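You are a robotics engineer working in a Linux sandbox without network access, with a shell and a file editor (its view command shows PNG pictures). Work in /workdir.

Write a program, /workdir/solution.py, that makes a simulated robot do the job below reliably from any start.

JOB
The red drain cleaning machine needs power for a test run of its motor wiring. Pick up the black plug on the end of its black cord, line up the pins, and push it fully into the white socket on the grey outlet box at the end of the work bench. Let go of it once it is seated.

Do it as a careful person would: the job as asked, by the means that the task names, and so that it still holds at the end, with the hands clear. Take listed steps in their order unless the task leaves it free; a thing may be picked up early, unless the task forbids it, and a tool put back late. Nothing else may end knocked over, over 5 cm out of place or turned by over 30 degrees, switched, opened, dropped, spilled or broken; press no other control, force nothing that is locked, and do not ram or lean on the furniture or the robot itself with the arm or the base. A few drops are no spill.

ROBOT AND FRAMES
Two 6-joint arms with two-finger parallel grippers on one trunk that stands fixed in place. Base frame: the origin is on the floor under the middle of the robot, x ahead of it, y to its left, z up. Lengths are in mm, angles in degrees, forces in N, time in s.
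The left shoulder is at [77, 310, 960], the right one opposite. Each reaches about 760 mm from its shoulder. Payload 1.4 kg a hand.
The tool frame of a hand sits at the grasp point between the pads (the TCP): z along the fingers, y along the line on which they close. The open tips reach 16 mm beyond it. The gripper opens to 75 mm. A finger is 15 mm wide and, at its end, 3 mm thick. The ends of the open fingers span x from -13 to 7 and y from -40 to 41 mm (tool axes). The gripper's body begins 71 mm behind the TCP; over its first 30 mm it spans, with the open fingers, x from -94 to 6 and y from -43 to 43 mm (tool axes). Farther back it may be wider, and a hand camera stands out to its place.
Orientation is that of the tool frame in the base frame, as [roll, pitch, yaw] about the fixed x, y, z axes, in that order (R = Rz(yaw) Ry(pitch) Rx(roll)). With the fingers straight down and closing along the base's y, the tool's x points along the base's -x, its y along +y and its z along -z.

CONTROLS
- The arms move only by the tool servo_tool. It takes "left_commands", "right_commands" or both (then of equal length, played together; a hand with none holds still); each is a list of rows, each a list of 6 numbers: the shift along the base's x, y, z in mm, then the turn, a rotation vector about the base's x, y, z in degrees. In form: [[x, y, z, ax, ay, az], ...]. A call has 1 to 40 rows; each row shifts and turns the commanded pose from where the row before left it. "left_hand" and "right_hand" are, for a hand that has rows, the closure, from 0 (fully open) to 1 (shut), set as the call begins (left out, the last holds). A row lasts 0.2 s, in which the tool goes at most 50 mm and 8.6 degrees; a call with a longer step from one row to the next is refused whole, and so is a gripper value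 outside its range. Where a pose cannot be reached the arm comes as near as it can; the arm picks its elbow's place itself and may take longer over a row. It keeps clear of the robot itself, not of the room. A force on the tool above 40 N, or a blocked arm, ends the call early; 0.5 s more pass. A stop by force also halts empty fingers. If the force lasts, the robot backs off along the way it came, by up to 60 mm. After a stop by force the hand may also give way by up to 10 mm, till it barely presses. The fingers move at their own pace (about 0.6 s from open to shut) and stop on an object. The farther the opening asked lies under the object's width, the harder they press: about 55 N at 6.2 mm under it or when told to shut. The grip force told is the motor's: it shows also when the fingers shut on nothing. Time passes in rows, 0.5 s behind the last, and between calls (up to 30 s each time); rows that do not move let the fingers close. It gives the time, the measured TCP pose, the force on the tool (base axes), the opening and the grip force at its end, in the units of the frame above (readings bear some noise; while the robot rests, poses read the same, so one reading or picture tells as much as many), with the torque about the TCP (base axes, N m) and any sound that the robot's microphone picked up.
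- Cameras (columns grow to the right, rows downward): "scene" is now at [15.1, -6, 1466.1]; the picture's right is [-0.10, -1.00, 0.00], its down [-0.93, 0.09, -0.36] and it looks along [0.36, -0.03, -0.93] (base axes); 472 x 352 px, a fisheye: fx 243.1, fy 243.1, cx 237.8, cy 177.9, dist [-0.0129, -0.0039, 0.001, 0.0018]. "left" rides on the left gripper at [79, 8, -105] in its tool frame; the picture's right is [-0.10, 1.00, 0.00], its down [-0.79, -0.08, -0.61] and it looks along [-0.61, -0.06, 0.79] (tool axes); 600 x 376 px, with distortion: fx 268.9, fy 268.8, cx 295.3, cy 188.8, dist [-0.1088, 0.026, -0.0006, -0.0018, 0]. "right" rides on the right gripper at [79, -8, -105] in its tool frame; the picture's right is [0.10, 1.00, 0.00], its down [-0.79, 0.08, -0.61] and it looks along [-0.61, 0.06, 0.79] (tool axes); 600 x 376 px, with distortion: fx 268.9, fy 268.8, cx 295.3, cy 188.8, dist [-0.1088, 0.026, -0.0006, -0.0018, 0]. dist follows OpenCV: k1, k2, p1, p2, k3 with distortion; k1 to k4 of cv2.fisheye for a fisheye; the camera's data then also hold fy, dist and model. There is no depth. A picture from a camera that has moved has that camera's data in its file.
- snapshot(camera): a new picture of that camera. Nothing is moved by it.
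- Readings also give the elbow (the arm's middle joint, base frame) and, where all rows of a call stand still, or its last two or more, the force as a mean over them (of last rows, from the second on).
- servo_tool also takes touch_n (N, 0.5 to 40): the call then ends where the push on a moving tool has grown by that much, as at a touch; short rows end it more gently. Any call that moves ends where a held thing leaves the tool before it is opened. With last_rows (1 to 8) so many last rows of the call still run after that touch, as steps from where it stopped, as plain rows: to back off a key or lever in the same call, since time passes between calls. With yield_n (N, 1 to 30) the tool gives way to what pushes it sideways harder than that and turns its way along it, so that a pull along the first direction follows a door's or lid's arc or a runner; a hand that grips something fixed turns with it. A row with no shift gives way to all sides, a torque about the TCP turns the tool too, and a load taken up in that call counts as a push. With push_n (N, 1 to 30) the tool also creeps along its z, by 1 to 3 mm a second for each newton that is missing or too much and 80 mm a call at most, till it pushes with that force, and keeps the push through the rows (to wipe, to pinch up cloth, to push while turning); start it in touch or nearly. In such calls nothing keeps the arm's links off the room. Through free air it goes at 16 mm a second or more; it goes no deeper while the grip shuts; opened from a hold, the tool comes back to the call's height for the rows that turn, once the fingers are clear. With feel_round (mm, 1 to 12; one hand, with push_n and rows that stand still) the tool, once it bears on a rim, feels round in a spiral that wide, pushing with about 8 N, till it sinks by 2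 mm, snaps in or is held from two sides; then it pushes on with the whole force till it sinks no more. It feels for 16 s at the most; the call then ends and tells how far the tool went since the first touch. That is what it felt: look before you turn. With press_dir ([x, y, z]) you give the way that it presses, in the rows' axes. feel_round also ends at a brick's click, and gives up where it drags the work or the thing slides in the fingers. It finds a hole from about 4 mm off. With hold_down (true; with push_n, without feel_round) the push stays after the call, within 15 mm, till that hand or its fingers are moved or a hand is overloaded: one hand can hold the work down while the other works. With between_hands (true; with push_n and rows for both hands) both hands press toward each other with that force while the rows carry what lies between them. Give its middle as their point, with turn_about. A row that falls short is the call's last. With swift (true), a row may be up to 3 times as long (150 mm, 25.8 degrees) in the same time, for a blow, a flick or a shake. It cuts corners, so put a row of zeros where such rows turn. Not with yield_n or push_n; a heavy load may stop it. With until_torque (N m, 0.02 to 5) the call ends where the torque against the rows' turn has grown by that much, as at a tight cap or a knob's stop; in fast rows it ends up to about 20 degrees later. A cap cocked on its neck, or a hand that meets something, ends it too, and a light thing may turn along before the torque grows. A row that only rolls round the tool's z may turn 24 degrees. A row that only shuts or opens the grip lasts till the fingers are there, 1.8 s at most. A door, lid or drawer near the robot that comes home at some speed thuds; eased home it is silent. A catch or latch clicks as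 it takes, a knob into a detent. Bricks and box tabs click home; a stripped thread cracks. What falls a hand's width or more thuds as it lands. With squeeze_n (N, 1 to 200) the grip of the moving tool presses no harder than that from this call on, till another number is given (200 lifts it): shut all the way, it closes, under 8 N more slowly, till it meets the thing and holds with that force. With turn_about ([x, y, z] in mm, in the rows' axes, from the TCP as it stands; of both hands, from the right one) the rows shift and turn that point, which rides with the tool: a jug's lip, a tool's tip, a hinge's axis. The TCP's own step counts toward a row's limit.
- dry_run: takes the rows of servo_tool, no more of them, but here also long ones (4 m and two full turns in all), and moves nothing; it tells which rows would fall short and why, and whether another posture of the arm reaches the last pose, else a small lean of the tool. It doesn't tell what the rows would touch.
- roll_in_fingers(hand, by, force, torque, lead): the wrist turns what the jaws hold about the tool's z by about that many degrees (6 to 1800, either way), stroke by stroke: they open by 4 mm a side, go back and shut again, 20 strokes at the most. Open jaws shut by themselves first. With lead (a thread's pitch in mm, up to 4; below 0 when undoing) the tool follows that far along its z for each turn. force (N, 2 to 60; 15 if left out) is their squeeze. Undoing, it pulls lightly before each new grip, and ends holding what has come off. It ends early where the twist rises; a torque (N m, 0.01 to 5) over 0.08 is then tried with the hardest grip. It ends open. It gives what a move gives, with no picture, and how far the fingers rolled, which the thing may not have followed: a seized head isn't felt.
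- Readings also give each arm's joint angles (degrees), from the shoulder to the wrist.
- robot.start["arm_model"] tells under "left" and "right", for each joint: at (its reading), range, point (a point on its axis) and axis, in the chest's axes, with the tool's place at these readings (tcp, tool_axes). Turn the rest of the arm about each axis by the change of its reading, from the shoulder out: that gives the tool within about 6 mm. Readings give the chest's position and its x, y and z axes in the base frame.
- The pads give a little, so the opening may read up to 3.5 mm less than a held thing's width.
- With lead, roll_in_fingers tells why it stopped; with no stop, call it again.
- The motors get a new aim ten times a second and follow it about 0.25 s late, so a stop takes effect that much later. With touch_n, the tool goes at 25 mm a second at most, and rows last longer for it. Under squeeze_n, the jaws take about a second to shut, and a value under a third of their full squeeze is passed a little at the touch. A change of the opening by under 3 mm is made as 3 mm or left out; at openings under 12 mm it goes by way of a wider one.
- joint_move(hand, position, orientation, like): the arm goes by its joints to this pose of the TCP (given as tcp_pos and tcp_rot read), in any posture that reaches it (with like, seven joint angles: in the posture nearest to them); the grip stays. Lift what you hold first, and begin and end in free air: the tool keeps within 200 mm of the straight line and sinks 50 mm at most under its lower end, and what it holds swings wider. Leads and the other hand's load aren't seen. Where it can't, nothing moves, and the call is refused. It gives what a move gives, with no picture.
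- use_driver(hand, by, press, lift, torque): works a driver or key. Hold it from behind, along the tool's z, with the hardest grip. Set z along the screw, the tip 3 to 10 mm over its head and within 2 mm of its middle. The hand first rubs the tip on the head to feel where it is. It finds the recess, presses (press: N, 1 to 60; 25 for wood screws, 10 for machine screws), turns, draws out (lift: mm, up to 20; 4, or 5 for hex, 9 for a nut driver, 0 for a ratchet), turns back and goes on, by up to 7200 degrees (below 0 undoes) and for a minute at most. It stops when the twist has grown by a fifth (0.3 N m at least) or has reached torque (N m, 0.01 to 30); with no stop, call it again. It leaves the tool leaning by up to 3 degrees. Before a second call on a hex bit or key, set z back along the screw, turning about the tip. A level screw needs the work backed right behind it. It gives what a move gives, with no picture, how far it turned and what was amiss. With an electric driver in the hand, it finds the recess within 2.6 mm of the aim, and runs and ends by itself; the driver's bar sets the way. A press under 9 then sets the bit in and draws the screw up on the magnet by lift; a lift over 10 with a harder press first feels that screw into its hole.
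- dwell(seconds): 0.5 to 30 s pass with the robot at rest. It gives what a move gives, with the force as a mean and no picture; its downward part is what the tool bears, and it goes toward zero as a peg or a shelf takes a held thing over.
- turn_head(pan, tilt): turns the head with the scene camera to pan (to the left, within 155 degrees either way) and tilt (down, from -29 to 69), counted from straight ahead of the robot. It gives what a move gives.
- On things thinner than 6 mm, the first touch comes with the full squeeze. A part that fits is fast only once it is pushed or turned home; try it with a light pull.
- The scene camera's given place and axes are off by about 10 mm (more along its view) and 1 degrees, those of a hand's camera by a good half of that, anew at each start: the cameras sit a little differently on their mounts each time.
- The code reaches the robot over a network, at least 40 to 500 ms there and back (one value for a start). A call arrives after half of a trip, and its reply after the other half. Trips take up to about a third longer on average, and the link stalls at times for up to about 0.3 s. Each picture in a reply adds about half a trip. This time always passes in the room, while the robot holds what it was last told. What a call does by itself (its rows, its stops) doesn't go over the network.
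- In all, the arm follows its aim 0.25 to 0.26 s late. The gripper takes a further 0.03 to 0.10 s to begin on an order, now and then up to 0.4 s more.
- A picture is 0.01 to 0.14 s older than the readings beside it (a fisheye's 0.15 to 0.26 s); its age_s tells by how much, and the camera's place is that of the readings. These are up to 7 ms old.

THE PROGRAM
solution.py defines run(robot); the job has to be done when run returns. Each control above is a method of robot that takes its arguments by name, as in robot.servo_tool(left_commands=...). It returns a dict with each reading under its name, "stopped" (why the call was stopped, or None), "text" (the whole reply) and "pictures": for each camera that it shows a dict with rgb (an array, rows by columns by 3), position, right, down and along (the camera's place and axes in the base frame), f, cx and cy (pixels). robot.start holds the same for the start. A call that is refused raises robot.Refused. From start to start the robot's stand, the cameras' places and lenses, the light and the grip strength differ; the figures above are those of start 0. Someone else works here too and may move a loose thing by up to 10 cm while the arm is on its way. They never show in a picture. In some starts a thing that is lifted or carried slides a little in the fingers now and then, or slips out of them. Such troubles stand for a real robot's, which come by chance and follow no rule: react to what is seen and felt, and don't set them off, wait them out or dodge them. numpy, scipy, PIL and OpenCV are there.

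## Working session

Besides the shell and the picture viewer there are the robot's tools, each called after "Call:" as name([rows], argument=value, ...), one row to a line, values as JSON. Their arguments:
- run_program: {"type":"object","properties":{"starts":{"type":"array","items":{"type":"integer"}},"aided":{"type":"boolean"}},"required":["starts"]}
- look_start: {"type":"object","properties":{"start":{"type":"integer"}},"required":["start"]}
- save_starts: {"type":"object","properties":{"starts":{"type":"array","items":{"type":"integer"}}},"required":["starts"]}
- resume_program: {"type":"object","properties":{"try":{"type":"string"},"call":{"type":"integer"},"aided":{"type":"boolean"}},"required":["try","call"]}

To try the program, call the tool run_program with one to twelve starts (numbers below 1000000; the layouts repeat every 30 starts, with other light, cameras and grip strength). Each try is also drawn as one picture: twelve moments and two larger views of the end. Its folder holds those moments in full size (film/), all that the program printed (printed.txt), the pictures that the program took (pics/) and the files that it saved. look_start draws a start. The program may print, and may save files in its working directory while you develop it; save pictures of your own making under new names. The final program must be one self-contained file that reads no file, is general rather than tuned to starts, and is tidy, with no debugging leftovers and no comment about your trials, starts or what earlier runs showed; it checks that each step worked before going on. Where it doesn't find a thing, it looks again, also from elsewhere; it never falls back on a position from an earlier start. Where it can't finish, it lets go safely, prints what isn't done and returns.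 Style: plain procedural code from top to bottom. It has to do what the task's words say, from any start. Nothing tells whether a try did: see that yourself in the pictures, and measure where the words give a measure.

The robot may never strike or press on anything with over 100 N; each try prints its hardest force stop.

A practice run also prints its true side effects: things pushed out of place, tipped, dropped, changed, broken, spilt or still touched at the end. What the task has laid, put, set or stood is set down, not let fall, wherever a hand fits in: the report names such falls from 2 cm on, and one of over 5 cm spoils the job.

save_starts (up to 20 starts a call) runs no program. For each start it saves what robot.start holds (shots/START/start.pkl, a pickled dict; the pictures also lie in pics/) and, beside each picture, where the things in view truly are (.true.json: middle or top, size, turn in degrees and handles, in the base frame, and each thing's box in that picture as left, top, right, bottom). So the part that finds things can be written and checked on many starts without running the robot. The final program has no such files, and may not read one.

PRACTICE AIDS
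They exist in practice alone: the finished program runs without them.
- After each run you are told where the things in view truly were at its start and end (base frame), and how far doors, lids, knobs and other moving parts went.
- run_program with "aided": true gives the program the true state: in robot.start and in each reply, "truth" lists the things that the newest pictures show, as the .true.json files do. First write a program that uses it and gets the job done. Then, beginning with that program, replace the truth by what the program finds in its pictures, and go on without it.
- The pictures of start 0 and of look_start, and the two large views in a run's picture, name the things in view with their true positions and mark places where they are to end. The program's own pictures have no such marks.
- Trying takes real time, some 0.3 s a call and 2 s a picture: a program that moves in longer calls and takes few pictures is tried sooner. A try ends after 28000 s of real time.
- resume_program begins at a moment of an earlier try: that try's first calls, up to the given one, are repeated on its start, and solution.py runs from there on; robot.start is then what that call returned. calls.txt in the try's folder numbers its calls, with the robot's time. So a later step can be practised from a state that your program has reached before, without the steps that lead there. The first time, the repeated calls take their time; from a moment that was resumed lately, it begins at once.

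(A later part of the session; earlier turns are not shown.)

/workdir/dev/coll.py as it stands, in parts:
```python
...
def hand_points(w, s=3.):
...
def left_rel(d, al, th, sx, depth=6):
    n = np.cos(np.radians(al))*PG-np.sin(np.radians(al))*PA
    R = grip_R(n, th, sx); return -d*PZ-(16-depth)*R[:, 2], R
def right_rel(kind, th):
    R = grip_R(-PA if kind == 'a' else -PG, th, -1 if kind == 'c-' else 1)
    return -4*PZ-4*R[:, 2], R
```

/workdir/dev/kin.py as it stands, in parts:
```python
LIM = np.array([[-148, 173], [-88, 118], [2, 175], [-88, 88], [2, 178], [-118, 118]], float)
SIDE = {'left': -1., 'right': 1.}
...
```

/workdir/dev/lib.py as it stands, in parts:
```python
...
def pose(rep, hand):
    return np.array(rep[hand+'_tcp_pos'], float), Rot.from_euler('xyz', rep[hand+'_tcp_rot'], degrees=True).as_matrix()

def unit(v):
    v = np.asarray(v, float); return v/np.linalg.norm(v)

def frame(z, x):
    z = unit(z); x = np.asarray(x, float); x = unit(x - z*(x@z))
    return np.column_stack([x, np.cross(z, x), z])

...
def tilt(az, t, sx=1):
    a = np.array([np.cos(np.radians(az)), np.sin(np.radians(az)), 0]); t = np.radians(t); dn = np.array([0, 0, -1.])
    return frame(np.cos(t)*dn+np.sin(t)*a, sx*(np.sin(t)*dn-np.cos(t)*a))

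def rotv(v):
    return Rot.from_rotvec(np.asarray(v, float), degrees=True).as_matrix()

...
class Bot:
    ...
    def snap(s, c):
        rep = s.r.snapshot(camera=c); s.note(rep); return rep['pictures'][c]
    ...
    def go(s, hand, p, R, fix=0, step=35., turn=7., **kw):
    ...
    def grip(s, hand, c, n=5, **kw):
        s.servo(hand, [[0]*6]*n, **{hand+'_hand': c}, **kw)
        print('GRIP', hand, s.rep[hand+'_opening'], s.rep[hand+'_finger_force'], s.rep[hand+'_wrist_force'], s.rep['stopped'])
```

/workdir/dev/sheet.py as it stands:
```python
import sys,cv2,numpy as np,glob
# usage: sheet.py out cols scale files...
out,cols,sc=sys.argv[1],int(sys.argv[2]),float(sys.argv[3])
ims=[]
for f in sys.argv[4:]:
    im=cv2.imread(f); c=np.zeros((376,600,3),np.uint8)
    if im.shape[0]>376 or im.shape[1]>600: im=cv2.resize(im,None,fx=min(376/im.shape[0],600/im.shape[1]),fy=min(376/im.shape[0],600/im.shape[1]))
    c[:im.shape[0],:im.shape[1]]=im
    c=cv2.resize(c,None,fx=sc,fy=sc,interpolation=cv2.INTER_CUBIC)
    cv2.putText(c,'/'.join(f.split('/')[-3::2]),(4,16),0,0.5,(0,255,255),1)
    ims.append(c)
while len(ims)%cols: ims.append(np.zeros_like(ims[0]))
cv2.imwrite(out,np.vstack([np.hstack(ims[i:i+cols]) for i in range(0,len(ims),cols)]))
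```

Call:
run_program(starts=[0], aided=true)

```text
start 0: the program ran to its end; ended at 36 s after 40 calls; force stops 0; side effects: mains cord is still touched; picture: runs/008_start0/film.png
truly, at the start (base frame, mm): machine plug middle [641.0, 82.0, 772.0], turned 135.0 degrees; bench outlet middle [585.0, -129.0, 806.0], turned -135.0 degrees; outlet test button middle [605.0, -149.0, 808.0], slid to -0.0 (shut 0.0, open 2.0); outlet reset button middle [616.0, -160.0, 808.0], slid to -0.0 (shut 0.0, open 2.0)
truly, at the end (base frame, mm): machine plug middle [561.0, 65.0, 873.0], turned 138.0 degrees; bench outlet middle [585.0, -129.0, 806.0], turned -135.0 degrees; outlet test button middle [605.0, -149.0, 808.0], slid to -0.0 (shut 0.0, open 2.0); outlet reset button middle [616.0, -160.0, 808.0], slid to -0.0 (shut 0.0, open 2.0); machine cord middle [775.0, 246.0, 886.0]; new motor box cover middle [801.0, -52.0, 862.0], turned -135.0 degrees; new motor cord locknut middle [780.0, -106.0, 859.0], turned to 0.0 degrees (shut 0.0, open 3.0); new motor direction switch middle [830.0, -73.0, 909.0], turned to -0.0 degrees (shut -24.0, open 24.0); new motor pulley middle [785.0, -226.0, 835.0], turned to 0.0 degrees (shut 0.0, open 360.0); steel parts dish middle [792.0, 276.0, 777.0], turned -135.0 degrees; new motor middle [865.0, -121.0, 838.0], turned -135.0 degrees
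truly, parts that move: outlet test button slides from 0 (shut) to 2 (open) mm: -0 at the start, -0 to -0 on the way, -0 at the end; outlet reset button slides from 0 (shut) to 2 (open) mm: -0 at the start, -0 to -0 on the way, -0 at the end; new motor pulley turns from 0 (shut) to 360 (open) degrees: 0 at the start, 0 to 0 on the way, 0 at the end; new motor hose barb turns from 0 (shut) to 3 (open) degrees: -0 at the start, -0 to -0 on the way, -0 at the end; new motor cord locknut turns from 0 (shut) to 3 (open) degrees: 0 at the start, 0 to 0 on the way, 0 at the end; new motor direction switch turns from -24 (shut) to 24 (open) degrees: -0 at the start, -0 to -0 on the way, -0 at the end
.7  0.2] None [-0.7, -1.0, 2.1] 45.0
GO left [667. 204. 766.] margin 21 err [ 4.3 -1.9 15.7] [-0.1 -1.   0.3] None [-0.3, 0.3, 2.9] 45.0
GO left [667. 204. 761.] margin 21 err [ 4.7 -1.7 20.1] [-0.2 -1.1  0.3] None [-3.0, -0.8, 4.5] 45.0
GO left [667. 204. 756.] margin 21 err [ 4.9 -1.7 24.7] [-0.2 -1.2  0.3] None [-6.2, 0.1, 6.3] 45.0
GO left [667. 204. 751.] margin 21 err [ 5.1 -1.9 29.5] [-0.2 -1.2  0.3] None [-9.0, 1.6, 6.4] 45.0
GRIP left 7.9 55.1 [-4.1, 0.4, 5.8] None
gripped {'name': 'machine plug', 'centre': [618.0, 98.0, 772.0], 'size': [30.0, 24.0, 52.0], 'yaw': 122.0, 'tilt': 90, 'foot_top_z': [760.0, 784.0]}
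GO left [647. 192. 821.] margin 27 err [ 2.9  3.1 -5.3] [ 0.  -0.2  0.1] None [7.5, 0.0, -1.5] 7.9
70 {'name': 'machine plug', 'centre': [593.0, 90.0, 778.0], 'size': [30.0, 24.0, 52.0], 'yaw': 125.0, 'tilt': 81, 'foot_top_z': [760.0, 796.0]}
GO left [627. 180. 871.] margin 30 err [ 4.4  1.5 -6.2] [ 0.  -0.3  0.2] None [6.4, -1.2, -3.1] 7.9
120 {'name': 'machine plug', 'centre': [582.0, 84.0, 786.0], 'size': [30.0, 24.0, 52.0], 'yaw': 132.0, 'tilt': 65, 'foot_top_z': [760.0, 812.0]}
GO left [607. 168. 921.] margin 30 err [ 3.9  0.8 -7.5] [-0.1  0.  -0.1] None [2.2, -0.4, -1.3] 7.9
170 {'name': 'machine plug', 'centre': [569.0, 109.0, 792.0], 'size': [30.0, 24.0, 52.0], 'yaw': 144.0, 'tilt': 47, 'foot_top_z': [760.0, 824.0]}
GO left [577. 150. 971.] margin 30 err [ 3.6  0.6 -9.9] [ 0.2  0.6 -0. ] None [4.4, -0.8, -1.1] 7.9
220 {'name': 'machine plug', 'centre': [549.0, 120.0, 821.0], 'size': [30.0, 24.0, 52.0], 'yaw': 156.0, 'tilt': 38, 'foot_top_z': [789.0, 853.0]}
GO left [ 547.  132. 1021.] margin 26 err [  2.3   1.2 -13.6] [ 0.5  1.1 -0. ] None [0.6, 0.5, -4.2] 7.9
270 {'name': 'machine plug', 'centre': [520.0, 119.0, 863.0], 'size': [30.0, 24.0, 52.0], 'yaw': 163.0, 'tilt': 37, 'foot_top_z': [832.0, 894.0]}
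rest {'name': 'machine plug', 'centre': [521.0, 119.0, 863.0], 'size': [30.0, 24.0, 52.0], 'yaw': 163.0, 'tilt': 37, 'foot_top_z': [832.0, 894.0]}
GO left [ 547.  132. 1021.] margin 40 err [ 1.5  0.1 -9. ] [0.7 1.3 0.4] None [4.3, -1.9, 0.5] 7.9
yaw {'name': 'machine plug', 'centre': [534.0, 127.0, 866.0], 'size': [30.0, 24.0, 52.0], 'yaw': 134.0, 'tilt': 29, 'foot_top_z': [836.0, 896.0]}
GO left [ 527.   92. 1021.] margin 56 err [  3.7   4.9 -11.8] [1.2 2.  1.3] None [6.4, -0.5, 0.1] 7.9
pitch {'name': 'machine plug', 'centre': [561.0, 65.0, 873.0], 'size': [30.0, 24.0, 52.0], 'yaw': 138.0, 'tilt': 11, 'foot_top_z': [845.0, 902.0]}
```

```bash
cd /workdir; head -10 runs/008_start0/printed.txt; python3 dev/sheet.py pics/a.png 4 0.8 $(ls runs/008_start0/pics/*.png | grep -v 000_ | head -20)
```

```text
GO right [ 430. -130.  930.] margin 54 err [-0.1 -0.3  0.2] [-0.2  0.1 -0.3] None [2.7, 1.5, 0.5] 74.9
GO left [627. 204. 926.] margin 23 err [-2.4  1.6  4.3] [-0.  -0.  -0.2] None [-1.6, 0.2, -1.2] 45.0
GO left [667. 204. 816.] margin 19 err [-2.3 -1.2  6.3] [0.  0.  0.2] None [-8.3, 0.6, 1.7] 45.0
GO left [667. 204. 791.] margin 20 err [ 3.5 -1.9 12.1] [-0.2 -0.9  0.2] None [0.5, -0.2, 1.5] 45.0
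GO left [667. 204. 781.] margin 20 err [ 2.8 -1.6 10.8] [-0.1 -0.7  0.2] None [0.7, -0.4, 2.6] 45.0
GO left [667. 204. 771.] margin 21 err [ 3.3 -1.4 11.2] [-0.1 -0.7  0.2] None [-0.7, -1.0, 2.1] 45.0
GO left [667. 204. 766.] margin 21 err [ 4.3 -1.9 15.7] [-0.1 -1.   0.3] None [-0.3, 0.3, 2.9] 45.0
GO left [667. 204. 761.] margin 21 err [ 4.7 -1.7 20.1] [-0.2 -1.1  0.3] None [-3.0, -0.8, 4.5] 45.0
GO left [667. 204. 756.] margin 21 err [ 4.9 -1.7 24.7] [-0.2 -1.2  0.3] None [-6.2, 0.1, 6.3] 45.0
GO left [667. 204. 751.] margin 21 err [ 5.1 -1.9 29.5] [-0.2 -1.2  0.3] None [-9.0, 1.6, 6.4] 45.0
```

View /workdir/pics/a.png

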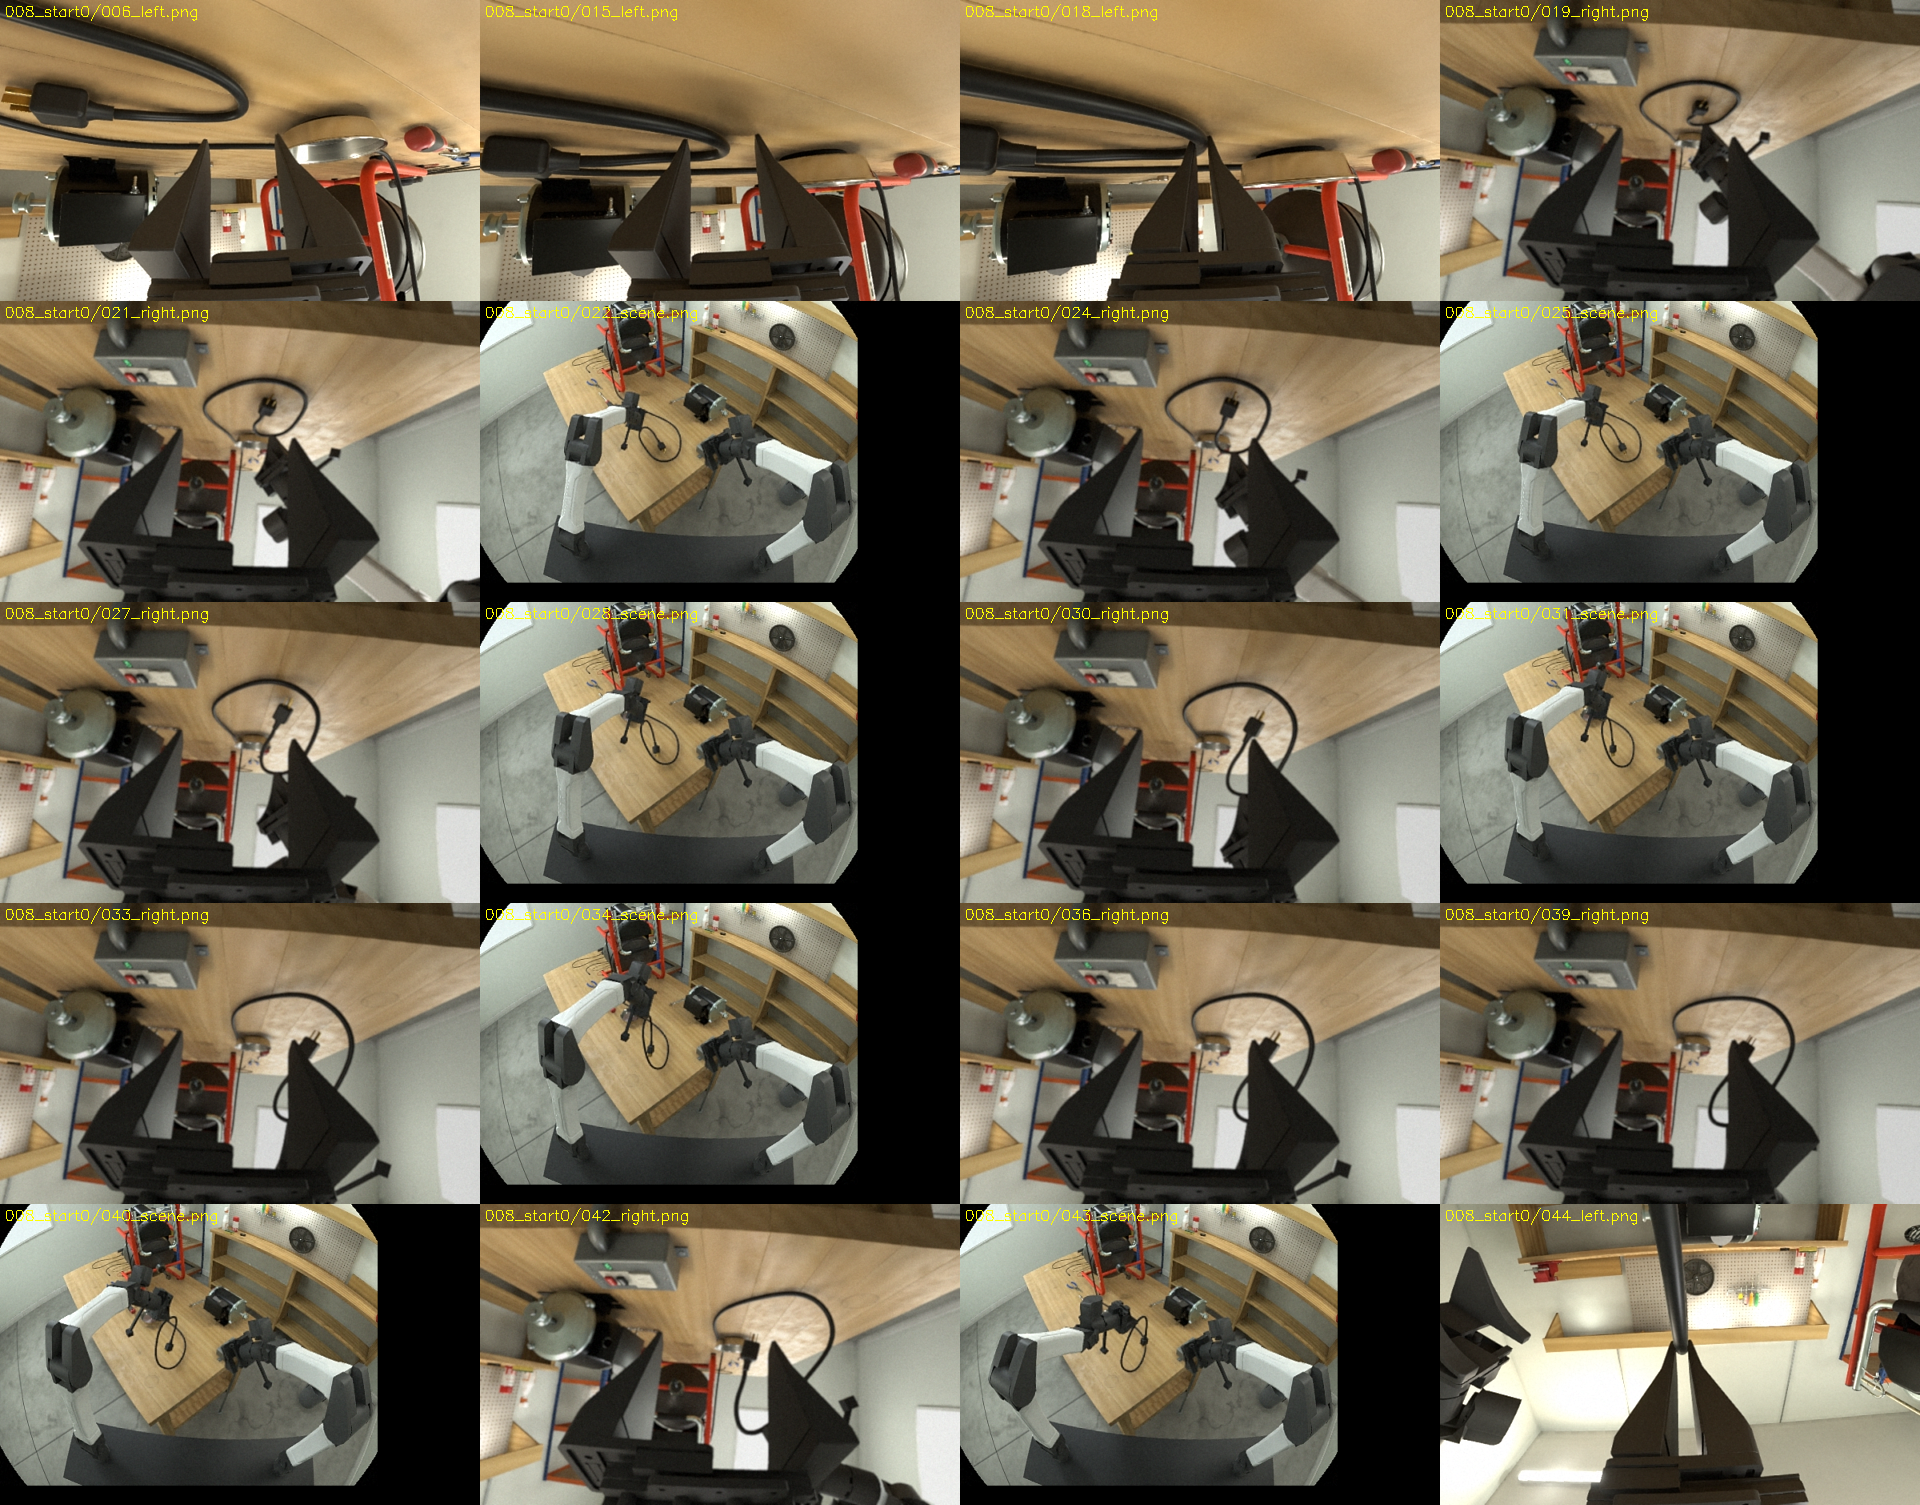

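```bash
cd /workdir; cat > dev/vik.py <<'EOF'
def vik(hand, p, R):
    """vectorised: p (N,3), R (N,3,3) -> q (N,6), margin (N,), E, J5, W"""
    s = SIDE[hand]
    x, z = R[..., 0], R[..., 2]
    W = p - 44.*x - 166.3*z
    b = np.array([60., -300.*s, 960.])
    phi = np.arctan2(W[:, 1]-b[1], W[:, 0]-b[0])
    u = np.stack([np.cos(phi), np.sin(phi), 0*phi], -1); n = np.stack([-u[:, 1], u[:, 0], 0*phi], -1)
    dot = lambda a, b: (a*b).sum(-1)
    zn = dot(z, n)
    l = z-zn[:, None]*n; l /= np.linalg.norm(l, axis=1, keepdims=True)+1e-12
    q6 = 90 - s*np.degrees(np.arcsin(np.clip(zn, -1, 1)))
    x0 = np.cross(n, l)
    q7 = s*np.degrees(np.arctan2(dot(np.cross(x0, x), z), dot(x0, x)))
    J5 = W-74*l
    r, h = dot(J5-b, u)-20, J5[:, 2]-b[2]
    d = np.hypot(r, h); L1, L2 = 264., np.hypot(245, 60); off = np.degrees(np.arctan2(60, 245))
    e = np.arccos(np.clip((d*d-L1*L1-L2*L2)/(2*L1*L2), -1, 1))
    q2 = np.degrees(np.arctan2(r, h)-np.arctan2(L2*np.sin(e), L1+L2*np.cos(e)))
    q4 = np.degrees(e)+off
    q5 = (np.degrees(np.arctan2(dot(l, u), l[:, 2]))-q2-q4+180) % 360-180
    q = np.stack([s*np.degrees(phi), q2, q4, q5, q6, q7], -1)
    m = np.minimum(np.minimum((q-LIM[:, 0]).min(1), (LIM[:, 1]-q).min(1)), (L1+L2-d)*0.5)
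    E = b+u*(20+L1*np.sin(np.radians(q2)))[:, None]+np.outer(L1*np.cos(np.radians(q2)), [0, 0, 1])
    return q, m, E, J5, W
EOF
cat > /tmp/k.py <<'EOF'
for f in ('lib','kin','cam','coll','vik'): exec(open(f'dev/{f}.py').read())
np.set_printoptions(precision=2,suppress=True,linewidth=200)
N=60000
rs=Rot.random(N,random_state=0).as_matrix()
rng=np.random.default_rng(0)
pos=np.column_stack([rng.uniform(450,600,N),rng.uniform(-40,120,N),rng.uniform(860,960,N)])
def azel(v): return f'az{np.degrees(np.arctan2(v[1],v[0])):5.0f} el{np.degrees(np.arcsin(v[2])):4.0f}'
HL=hand_points(14)
for kind,th in (('a',60),('c+',60),('c-',60)):
    pr,Rr=right_rel(kind,th)
    HR=hand_points(42 if kind=='a' else 48); tr=cKDTree(np.vstack([HR@Rr.T+pr-k*Rr[:,2] for k in (0,20,40)]))
    qr,mr,_,_,Wr=vik('right',pos+rs@pr,rs@Rr)
    for name,d,al,tl,sx in [('pins',-25,0,90,1),('pins',-25,0,110,1),('pins',-25,0,125,1),('pins',-25,0,90,-1),('pins',-25,0,110,-1),('relief',30,0,90,1),('relief',30,0,120,1),('relief',30,0,90,-1)]:
        pl,Rl=left_rel(d,al,tl,sx)
        if name=='pins': pl=pl-PG*5
        clr=tr.query(HL@Rl.T+pl)[0].min()
        ql,ml,_,_,Wl=vik('left',pos+rs@pl,rs@Rl)
        m=np.minimum(ml,mr); m[(Wl[:,2]<830)|(Wr[:,2]<830)]=-99
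        i=m.argmax()
        print(kind,name,tl,sx,'clr %.0f'%clr,'margin %.0f'%m[i],pos[i].round(),'Z',azel(rs[i][:,2]),'G',azel(rs[i][:,1]),'qL',ql[i,3:].round(),'qR',qr[i,3:].round())
EOF
python3 /tmp/k.py
```

```text
a pins 90 1 clr 0 margin 12 [493.   4. 877.] Z az   91 el  42 G az   13 el -14 qL [ -33.  153. -106.] qR [59. 16. 98.]
a pins 110 1 clr 2 margin 17 [473.  10. 898.] Z az  107 el  24 G az   17 el  -1 qL [ -62.  142. -101.] qR [61. 36. 91.]
a pins 125 1 clr 7 margin 18 [473.  10. 898.] Z az  107 el  24 G az   17 el  -1 qL [ -60.  124. -100.] qR [61. 36. 91.]
a pins 90 -1 clr 11 margin 16 [470.  21. 940.] Z az  103 el  38 G az   18 el  -6 qL [-42. 158.  68.] qR [70. 21. 90.]
a pins 110 -1 clr 16 margin 22 [524. -16. 953.] Z az  109 el  35 G az   11 el  12 qL [-66. 126.  53.] qR [47. 25. 95.]
a relief 90 1 clr 0 margin 14 [514. -27. 881.] Z az  100 el -16 G az   11 el   5 qL [-71. 156. -86.] qR [ 67.  77. 101.]
a relief 120 1 clr 0 margin 18 [473.  10. 898.] Z az  107 el  24 G az   17 el  -1 qL [ -57.  132. -100.] qR [61. 36. 91.]
a relief 90 -1 clr 0 margin 20 [459. 111. 879.] Z az  -18 el   4 G az  -94 el -75 qL [63. 75.  1.] qR [-63. 104. -98.]
c+ pins 90 1 clr 12 margin 31 [479.   7. 899.] Z az   23 el -42 G az  -77 el -10 qL [-50.  33. -63.] qR [-45.  33. -63.]
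c+ pins 110 1 clr 15 margin 18 [469.  -9. 908.] Z az   43 el -50 G az  -77 el -23 qL [-49.  20. -48.] qR [-61.  21. -38.]
c+ pins 125 1 clr 17 margin 14 [466.   3. 946.] Z az  147 el   3 G az -122 el   4 qL [-73.  16.  99.] qR [-54.  19.  89.]
c+ pins 90 -1 clr 17 margin 25 [451.  25. 931.] Z az   67 el -62 G az -101 el -27 qL [51. 27. 84.] qR [-61.  39.  -8.]
c+ pins 110 -1 clr 18 margin 15 [560.  92. 907.] Z az   68 el -47 G az  -71 el -35 qL [ 11.  20. 101.] qR [-73.  19.   1.]
c+ relief 90 1 clr 11 margin 31 [575.  67. 940.] Z az   22 el -14 G az  -70 el  -7 qL [-49.  35. -87.] qR [-55.  33. -75.]
c+ relief 120 1 clr 8 margin 15 [474. 117. 917.] Z az   70 el -49 G az  -65 el -32 qL [-47.  18. -38.] qR [-73.  19.  -9.]
c+ relief 90 -1 clr 10 margin 27 [575.  67. 940.] Z az   22 el -14 G az  -70 el  -7 qL [-39.  29.  90.] qR [-55.  33. -75.]
c- pins 90 1 clr 12 margin 24 [593. -12. 928.] Z az   15 el   3 G az  -75 el   2 qL [-64.  32. -90.] qR [-48.  27.  86.]
c- pins 110 1 clr 15 margin 15 [539.  47. 869.] Z az   29 el -15 G az  -63 el  -7 qL [-70.  17. -78.] qR [-50.  21. 103.]
c- pins 125 1 clr 16 margin 14 [466.   3. 946.] Z az  147 el   3 G az -122 el   4 qL [-73.  16.  99.] qR [-67.  23. -90.]
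c- pins 90 -1 clr 16 margin 23 [560.  28. 867.] Z az   18 el   4 G az  -72 el  -1 qL [-56.  27.  84.] qR [-65.  29.  93.]
c- pins 110 -1 clr 16 margin 16 [500.  -5. 926.] Z az   27 el  21 G az  -67 el   9 qL [-60.  18.  72.] qR [-69.  19.  75.]
c- relief 90 1 clr 16 margin 24 [530. -34. 901.] Z az   19 el -62 G az  -78 el  -4 qL [-51.  35. -34.] qR [17. 26. 93.]
c- relief 120 1 clr 11 margin 13 [506.  21. 934.] Z az  154 el   7 G az -116 el   2 qL [-46.  17.  91.] qR [-75.  16. -76.]
c- relief 90 -1 clr 10 margin 25 [593. -12. 928.] Z az   15 el   3 G az  -75 el   2 qL [-58.  30.  90.] qR [-48.  27.  86.]
```

```bash
cd /workdir; cat > dev/e5.py <<'EOF'
def run(robot):
    b = Bot(robot)
    P = np.array(b.truth['machine plug']['centre']); O = np.array(b.truth['bench outlet']['centre'])
    def say(tag): t = b.truth['machine plug']; print('   ', tag, t['centre'], t['yaw'], t['tilt'])
    robot.turn_head(pan=5, tilt=52)
    b.go('right', [400, -130, 880], tilt(40, 45))
    C = P+[35, 120, -7]
    R = tilt(-12, 40)
    tip = lambda p: p-R@np.array([0, 0, 14.])
    b.go('left', tip(C+[-40, 0, 150]), R, left_hand=0.4)
    b.go('left', tip(C+[0, 0, 40]), R)
    b.go('left', tip(C+[0, 0, -20]), R, step=8)
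    b.grip('left', 1.0)
    p = b.cmd['left'][0]
    b.go('left', p+[-60, -30, 170], R, step=15)
    for q, az, t in (([550, 80, 1020], -10, 40), ([550, 20, 1020], 10, 40), ([550, 0, 1020], 35, 40), ([520, 0, 1020], 60, 40), ([520, 0, 1020], 80, 50), ([520, 0, 1080], 60, 60), ([520, 0, 1020], 10, 40)):
        b.go('left', q, tilt(az, t), step=15); b.snap('right'); b.snap('scene'); say((az, t))
EOF
cat dev/lib.py dev/kin.py dev/e5.py > solution.py
```

```text
(no output)
```

Call:
run_program(starts=[0], aided=true)

```text
start 0: the program ran to its end; ended at 27 s after 28 calls; force stops 0; side effects: mains cord is still touched; picture: runs/009_start0/film.png
truly, at the start (base frame, mm): machine plug middle [641.0, 82.0, 772.0], turned 135.0 degrees; bench outlet middle [585.0, -129.0, 806.0], turned -135.0 degrees; outlet test button middle [605.0, -149.0, 808.0], slid to -0.0 (shut 0.0, open 2.0); outlet reset button middle [616.0, -160.0, 808.0], slid to -0.0 (shut 0.0, open 2.0)
truly, at the end (base frame, mm): machine plug middle [509.0, 62.0, 829.0], turned 141.0 degrees; bench outlet middle [585.0, -129.0, 806.0], turned -135.0 degrees; outlet test button middle [605.0, -149.0, 808.0], slid to -0.0 (shut 0.0, open 2.0); outlet reset button middle [616.0, -160.0, 808.0], slid to -0.0 (shut 0.0, open 2.0); new motor box cover middle [801.0, -52.0, 862.0], turned -135.0 degrees; new motor cord locknut middle [780.0, -106.0, 859.0], turned to 0.0 degrees (shut 0.0, open 3.0); machine cord middle [772.0, 224.0, 879.0]; new motor pulley middle [785.0, -226.0, 835.0], turned to 0.0 degrees (shut 0.0, open 360.0); steel parts dish middle [792.0, 276.0, 777.0], turned -135.0 degrees; new motor middle [865.0, -121.0, 838.0], turned -135.0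 degrees
truly, parts that move: outlet test button slides from 0 (shut) to 2 (open) mm: -0 at the start, -0 to -0 on the way, -0 at the end; outlet reset button slides from 0 (shut) to 2 (open) mm: -0 at the start, -0 to -0 on the way, -0 at the end; new motor pulley turns from 0 (shut) to 360 (open) degrees: 0 at the start, 0 to 0 on the way, 0 at the end; new motor cord locknut turns from 0 (shut) to 3 (open) degrees: 0 at the start, 0 to 0 on the way, 0 at the end
GO right [ 400. -130.  880.] margin 41 err [1.6 0.2 4.7] [-0.  -0.4 -0.3] None [-0.8, 0.2, 1.0] 74.9
GO left [627. 204. 926.] margin 23 err [-2.4  1.6  4.3] [-0.  -0.  -0.2] None [-1.6, 0.2, -1.2] 45.0
GO left [667. 204. 816.] margin 19 err [-2.3 -1.   6.2] [0.  0.  0.2] None [-8.5, 0.9, -0.4] 45.0
GO left [667. 204. 756.] margin 21 err [ 6.6 -2.6 24.6] [-0.2 -1.7  0.2] None [-10.8, 1.0, 6.3] 45.0
GRIP left 7.9 54.6 [-2.2, 0.2, 6.3] None
GO left [607. 174. 926.] margin 30 err [  1.6   1.6 -12.8] [0.2 1.2 0.1] None [4.5, -0.3, -1.9] 7.9
GO left [ 550.   80. 1020.] margin 16 err [ 3.4  0.8 -4.5] [0.4 0.1 0.1] None [-2.3, 1.0, -3.1] 7.9
    (-10, 40) [530.0, 73.0, 870.0] 168.0 35
GO left [ 550.   20. 1020.] margin -8 err [ 1.6 21.  -1.1] [ 0.2  0.2 -5.8] None [-4.5, 4.8, -3.3] 7.9
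    (10, 40) [529.0, 39.0, 870.0] -175.0 35
GO left [ 550.    0. 1020.] margin -36 err [ 1.4 40.8  0.3] [  0.1   0.1 -30.3] None [-2.9, 1.9, -1.3] 7.9
    (35, 40) [532.0, 35.0, 873.0] -175.0 34
GO left [ 520.    0. 1020.] margin -52 err [26.4 41.2 -1. ] [  0.3   0.3 -52.2] None [-0.4, 1.5, -0.7] 7.9
    (60, 40) [528.0, 35.0, 871.0] -172.0 34
GO left [ 520.    0. 1020.] margin -76 err [25.  41.8 -0.8] [ -6.4   7.7 -69.9] None [1.3, 0.4, -0.4] 7.9
    (80, 50) [528.0, 34.0, 872.0] -170.0 34
GO left [ 520.    0. 1080.] margin -70 err [ 25.5  43.3 -62.5] [ -6.8  19.4 -53.6] None [2.2, -0.1, -1.8] 7.9
    (60, 60) [527.0, 37.0, 869.0] -175.0 34
GO left [ 520.    0. 1020.] margin -4 err [ 27.3  39.9 -41.4] [ -8.4  10.7 -50.1] None [0.7, -1.2, -1.1] 7.9
    (10, 40) [508.0, 62.0, 828.0] 141.0 40
```

```bash
cd /workdir; python3 dev/sheet.py pics/a.png 2 1.5 $(ls runs/009_start0/pics/*.png | grep -v 000_ | head -4)
```

```text
(no output)
```

View /workdir/pics/a.png

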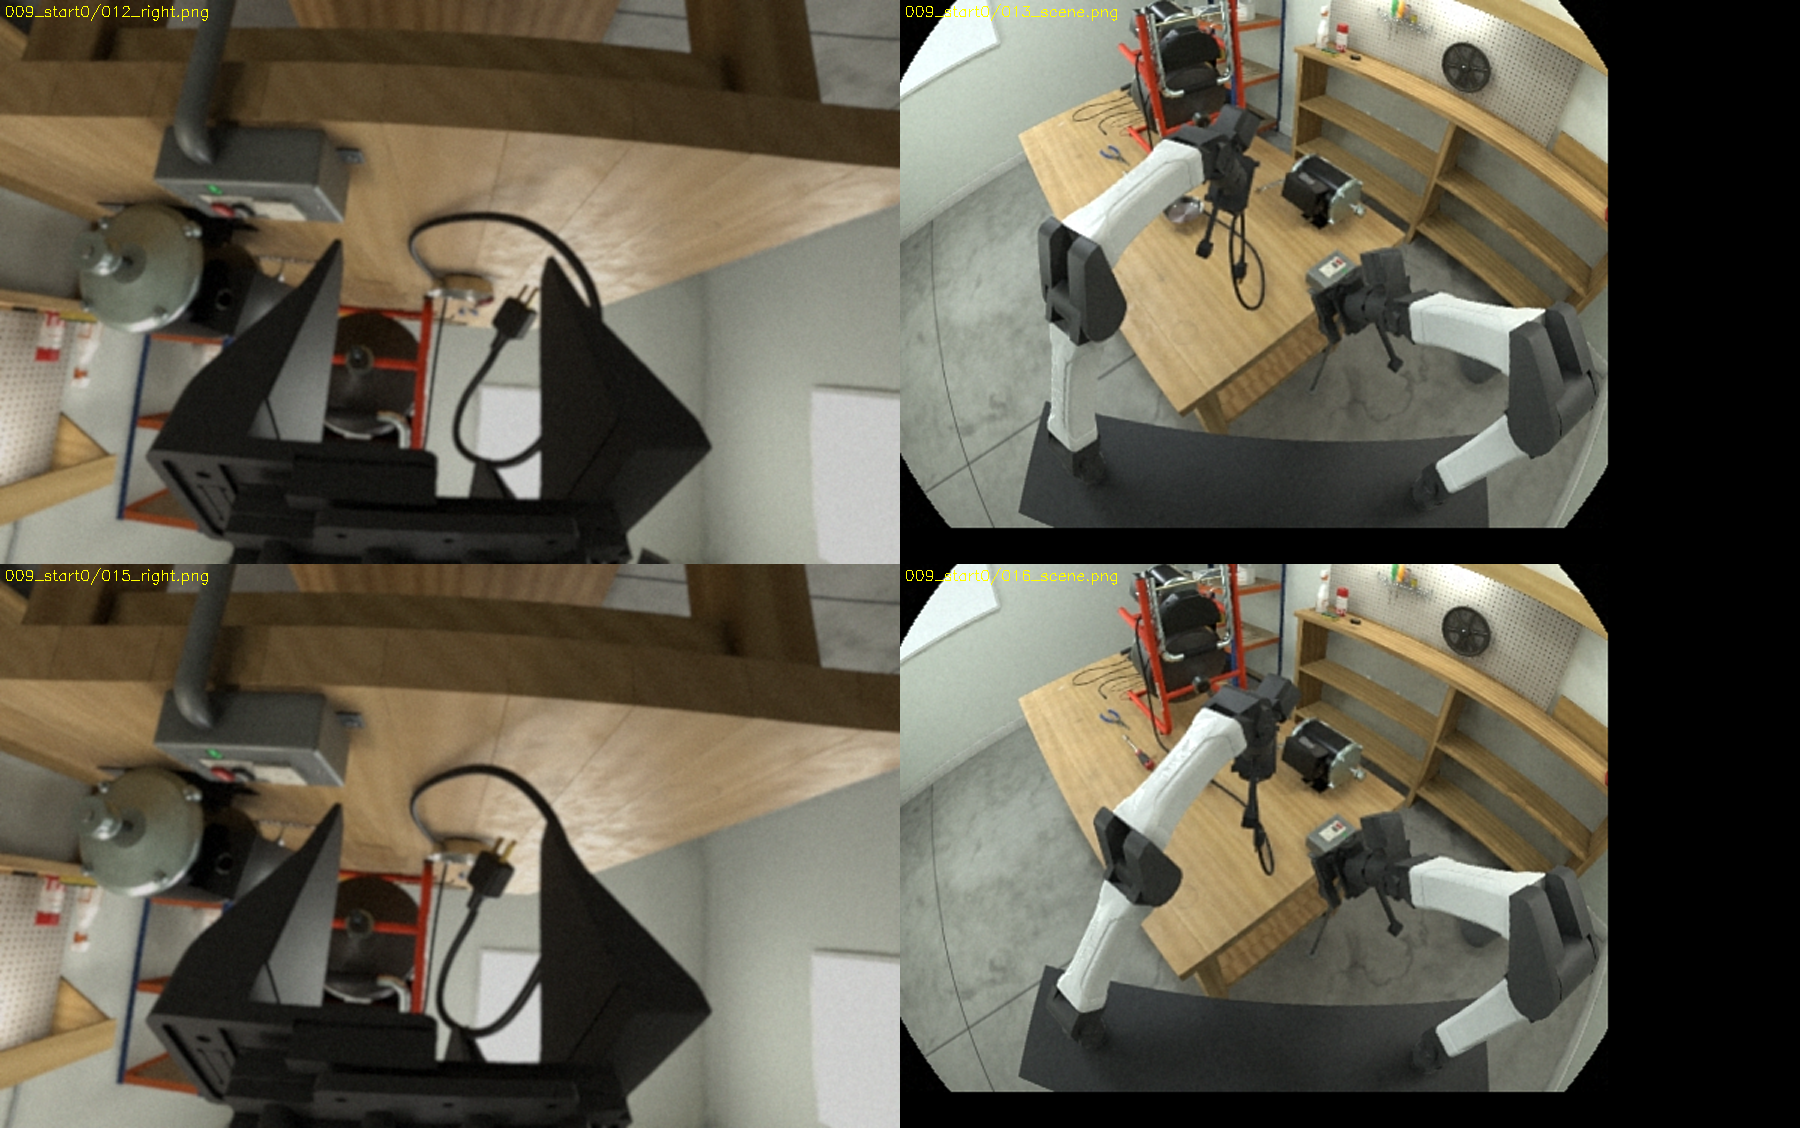

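```bash
cd /workdir; cat > dev/e6.py <<'EOF'
def run(robot):
    b = Bot(robot)
    P = np.array(b.truth['machine plug']['centre']); O = np.array(b.truth['bench outlet']['centre'])
    def say(tag): t = b.truth['machine plug']; print('   ', tag, t['centre'], t['yaw'], t['tilt'])
    robot.turn_head(pan=5, tilt=52)
    b.go('left', [400, 330, 980], tilt(-40, 50))
    C = P+[-45, 82, -7]
    R = tilt(48, 41)
    tip = lambda p: p-R@np.array([0, 0, 14.])
    b.go('right', tip(C+[-70, -70, 150]), R, right_hand=0.4); b.snap('right'); b.snap('scene')
    b.go('right', tip(C+[0, 0, 40]), R); b.snap('right')
    b.go('right', tip(C+[0, 0, -20]), R, step=8); b.snap('right')
    b.grip('right', 1.0); b.snap('right'); say('grip')
    p = b.cmd['right'][0]
    b.go('right', p+[-20, -20, 170], R, step=15)
    for q, az, t in (([520, 90, 1020], 40, 50), ([540, 60, 1080], 35, 60), ([540, 60, 1120], 35, 80), ([540, 60, 1140], 35, 100), ([540, 60, 1140], 35, 120)):
        b.go('right', q, tilt(az, t), step=15); b.snap('left'); b.snap('scene'); say((az, t))
EOF
cat dev/lib.py dev/kin.py dev/e6.py > solution.py
```

```text
(no output)
```

Call:
run_program(starts=[1], aided=true)

```text
start 1: the program ran to its end; ended at 28 s after 27 calls; force stops 0; side effects: mains cord is still touched; picture: runs/010_start1/film.png
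truly, at the start (base frame, mm): machine plug middle [535.0, 117.0, 772.0], turned 135.0 degrees; bench outlet middle [479.0, -94.0, 806.0], turned -135.0 degrees; outlet test button middle [499.0, -114.0, 808.0], slid to -0.0 (shut 0.0, open 2.0); outlet reset button middle [510.0, -125.0, 808.0], slid to -0.0 (shut 0.0, open 2.0); new motor box cover middle [695.0, -17.0, 862.0], turned -135.0 degrees
truly, at the end (base frame, mm): machine plug middle [602.0, 108.0, 1068.0], turned -139.0 degrees; bench outlet middle [479.0, -94.0, 806.0], turned -135.0 degrees; new motor box cover middle [695.0, -17.0, 862.0], turned -135.0 degrees; machine cord middle [745.0, 276.0, 955.0]; steel parts dish middle [686.0, 311.0, 777.0], turned -135.0 degrees; outlet test button middle [499.0, -114.0, 808.0], slid to -0.0 (shut 0.0, open 2.0); outlet reset button middle [510.0, -125.0, 808.0], slid to -0.0 (shut 0.0, open 2.0); new motor middle [758.0, -86.0, 838.0], turned -135.0 degrees; new motor pulley middle [679.0, -191.0, 835.0], turned to 0.0 degrees (shut 0.0, open 360.0)
truly, parts that move: outlet test button slides from 0 (shut) to 2 (open) mm: -0 at the start, -0 to -0 on the way, -0 at the end; outlet reset button slides from 0 (shut) to 2 (open) mm: -0 at the start, -0 to -0 on the way, -0 at the end; new motor pulley turns from 0 (shut) to 360 (open) degrees: 0 at the start, 0 to 0 on the way, 0 at the end; new motor hose barb turns from 0 (shut) to 3 (open) degrees: -0 at the start, -0 to -0 on the way, -0 at the end
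GO left [400. 330. 980.] margin 47 err [-1.2  0.3  2.1] [0.3 0.1 0.4] None [0.0, -0.1, 0.1] 75.0
GO right [414. 122. 926.] margin 37 err [-1.2 -4.6 -1.2] [-0.1  0.4 -0.4] None [-3.4, -4.3, -1.5] 45.0
GO right [484. 192. 816.] margin 3 err [0.3 0.7 5.9] [ 0.5 -0.2 -0.1] None [-5.3, -7.5, 0.8] 45.0
GO right [484. 192. 756.] margin 6 err [ 1.5  2.9 24.6] [ 0.8 -0.4 -0.1] None [3.8, 5.1, 6.8] 44.9
GRIP right 8.2 55.2 [1.5, 0.9, 5.6] None
    grip [535.0, 118.0, 772.0] 135.0 90
GO right [464. 172. 926.] margin 4 err [ -0.5  -5.5 -20.4] [-1.8  1.5 -0.1] None [0.4, 0.0, -3.6] 8.2
GO right [ 520.   90. 1020.] margin 11 err [ -2.7  -0.3 -18.6] [-1.6  2.  -0. ] None [-1.3, -0.3, -3.8] 8.2
    (40, 50) [541.0, 86.0, 864.0] -151.0 56
GO right [ 540.   60. 1080.] margin 17 err [ -4.2   2.  -23.7] [-2.4  2.8  0.5] None [2.5, 2.9, -1.9] 8.2
    (35, 60) [564.0, 70.0, 926.0] -149.0 52
GO right [ 540.   60. 1120.] margin 44 err [ -2.5   1.4 -25.7] [-2.2  3.4  0.2] None [4.6, 4.9, 0.0] 8.2
    (35, 80) [583.0, 86.0, 985.0] -147.0 41
GO right [ 540.   60. 1140.] margin 49 err [  0.4   2.7 -23. ] [-2.1  3.3  0.2] None [3.0, 2.1, -0.6] 8.2
    (35, 100) [597.0, 99.0, 1034.0] -144.0 31
GO right [ 540.   60. 1140.] margin 13 err [  3.    3.  -16.2] [-2.3  3.1  0.1] None [-0.1, 0.3, -0.1] 8.2
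    (35, 120) [602.0, 108.0, 1068.0] -139.0 19
```

```bash
cd /workdir; python3 dev/sheet.py pics/a.png 4 0.8 $(ls runs/010_start1/pics/*.png | grep -v 000_ | head -20)
```

```text
(no output)
```

View /workdir/pics/a.png

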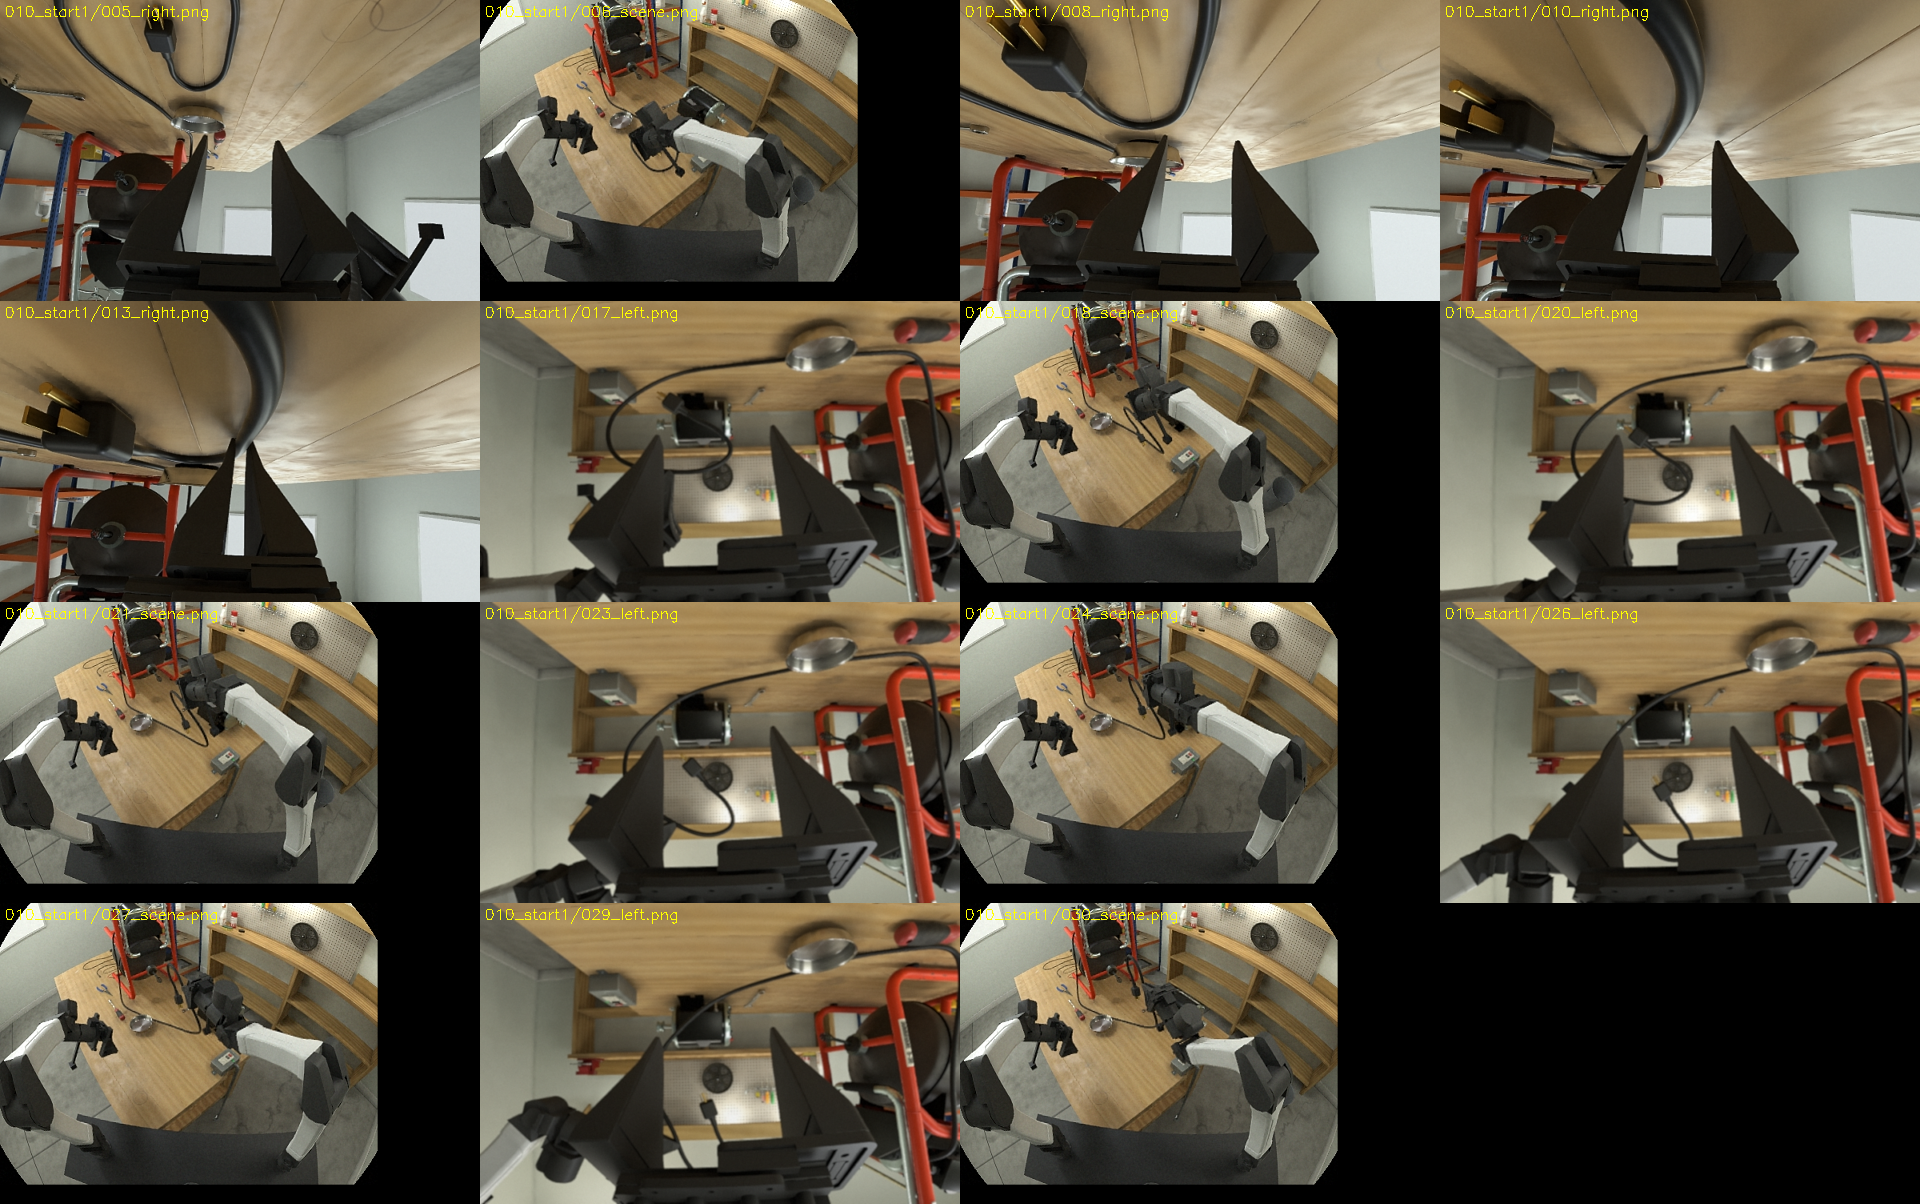

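```bash
cd /workdir; cat >> dev/lib.py <<'EOF'

def cam_at(eye, look, xdir=(0, 0, -1)):
    a = unit(np.asarray(look, float)-eye); F = frame(a, xdir)
    R = F@rotv([0, 37.6, 0])
    return np.asarray(eye, float)-R@np.array([79, 0, -105.]), R
EOF
cat > dev/e7.py <<'EOF'
def run(robot):
    b = Bot(robot)
    O = np.array(b.truth['bench outlet']['centre'])
    log = []
    def go(h, p, R, **kw):
        b.go(h, p, R, **kw); log.append((h, np.array(p, float), R, pose(b.rep, h), b.rep[h+'_joint angles'], b.rep[h+'_wrist_force']))
    go('left', [400, 330, 980], tilt(-40, 50))
    go('right', O+[-60, -40, 120], tilt(35, 25)); b.snap('right')
    for p, R in ((O+[30, 10, 40], tilt(45, 10)), (O+[20, -20, 40], tilt(10, 12)), (O+[10, -10, 40], tilt(45, 25)), (O+[-20, -40, 50], tilt(70, 25)), (O+[-50, -70, 50], tilt(60, 35)), (O+[-50, -70, 30], tilt(55, 50))):
        go('right', p, R); b.snap('right')
    go('right', O+[-90, -130, 90], tilt(50, 35))
    R = tilt(-45, 55)
    for h in (140, 90, 60, 40):
        go('left', O+[0, 0, h], R); b.snap('left'); b.snap('right')
    p = O+[0, 0, 70]
    for ax in (np.array([0, 0, 1.]), unit([1, -1, 0]), unit([1, 1, 0])):
        for s in (0, 3, 6, 9, 12, 15, 18, 21, 18, 15, 12, 9, 6, 3, 0, -3, 0):
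            go('left', p+ax*s, R)
    rng = np.random.default_rng(0)
    for k in range(30):
        go('left', p+rng.normal(0, 6, 3), rotv(rng.normal(0, 1.5, 3))@R)
    robot.dwell(seconds=3)
    print(pose(b.rep, 'left')[0], robot.dwell(seconds=3)['left_tcp_pos'])
    pickle.dump(log, open('log.pkl', 'wb'))
EOF
cat dev/lib.py dev/kin.py dev/e7.py > solution.py
```

```text
(no output)
```

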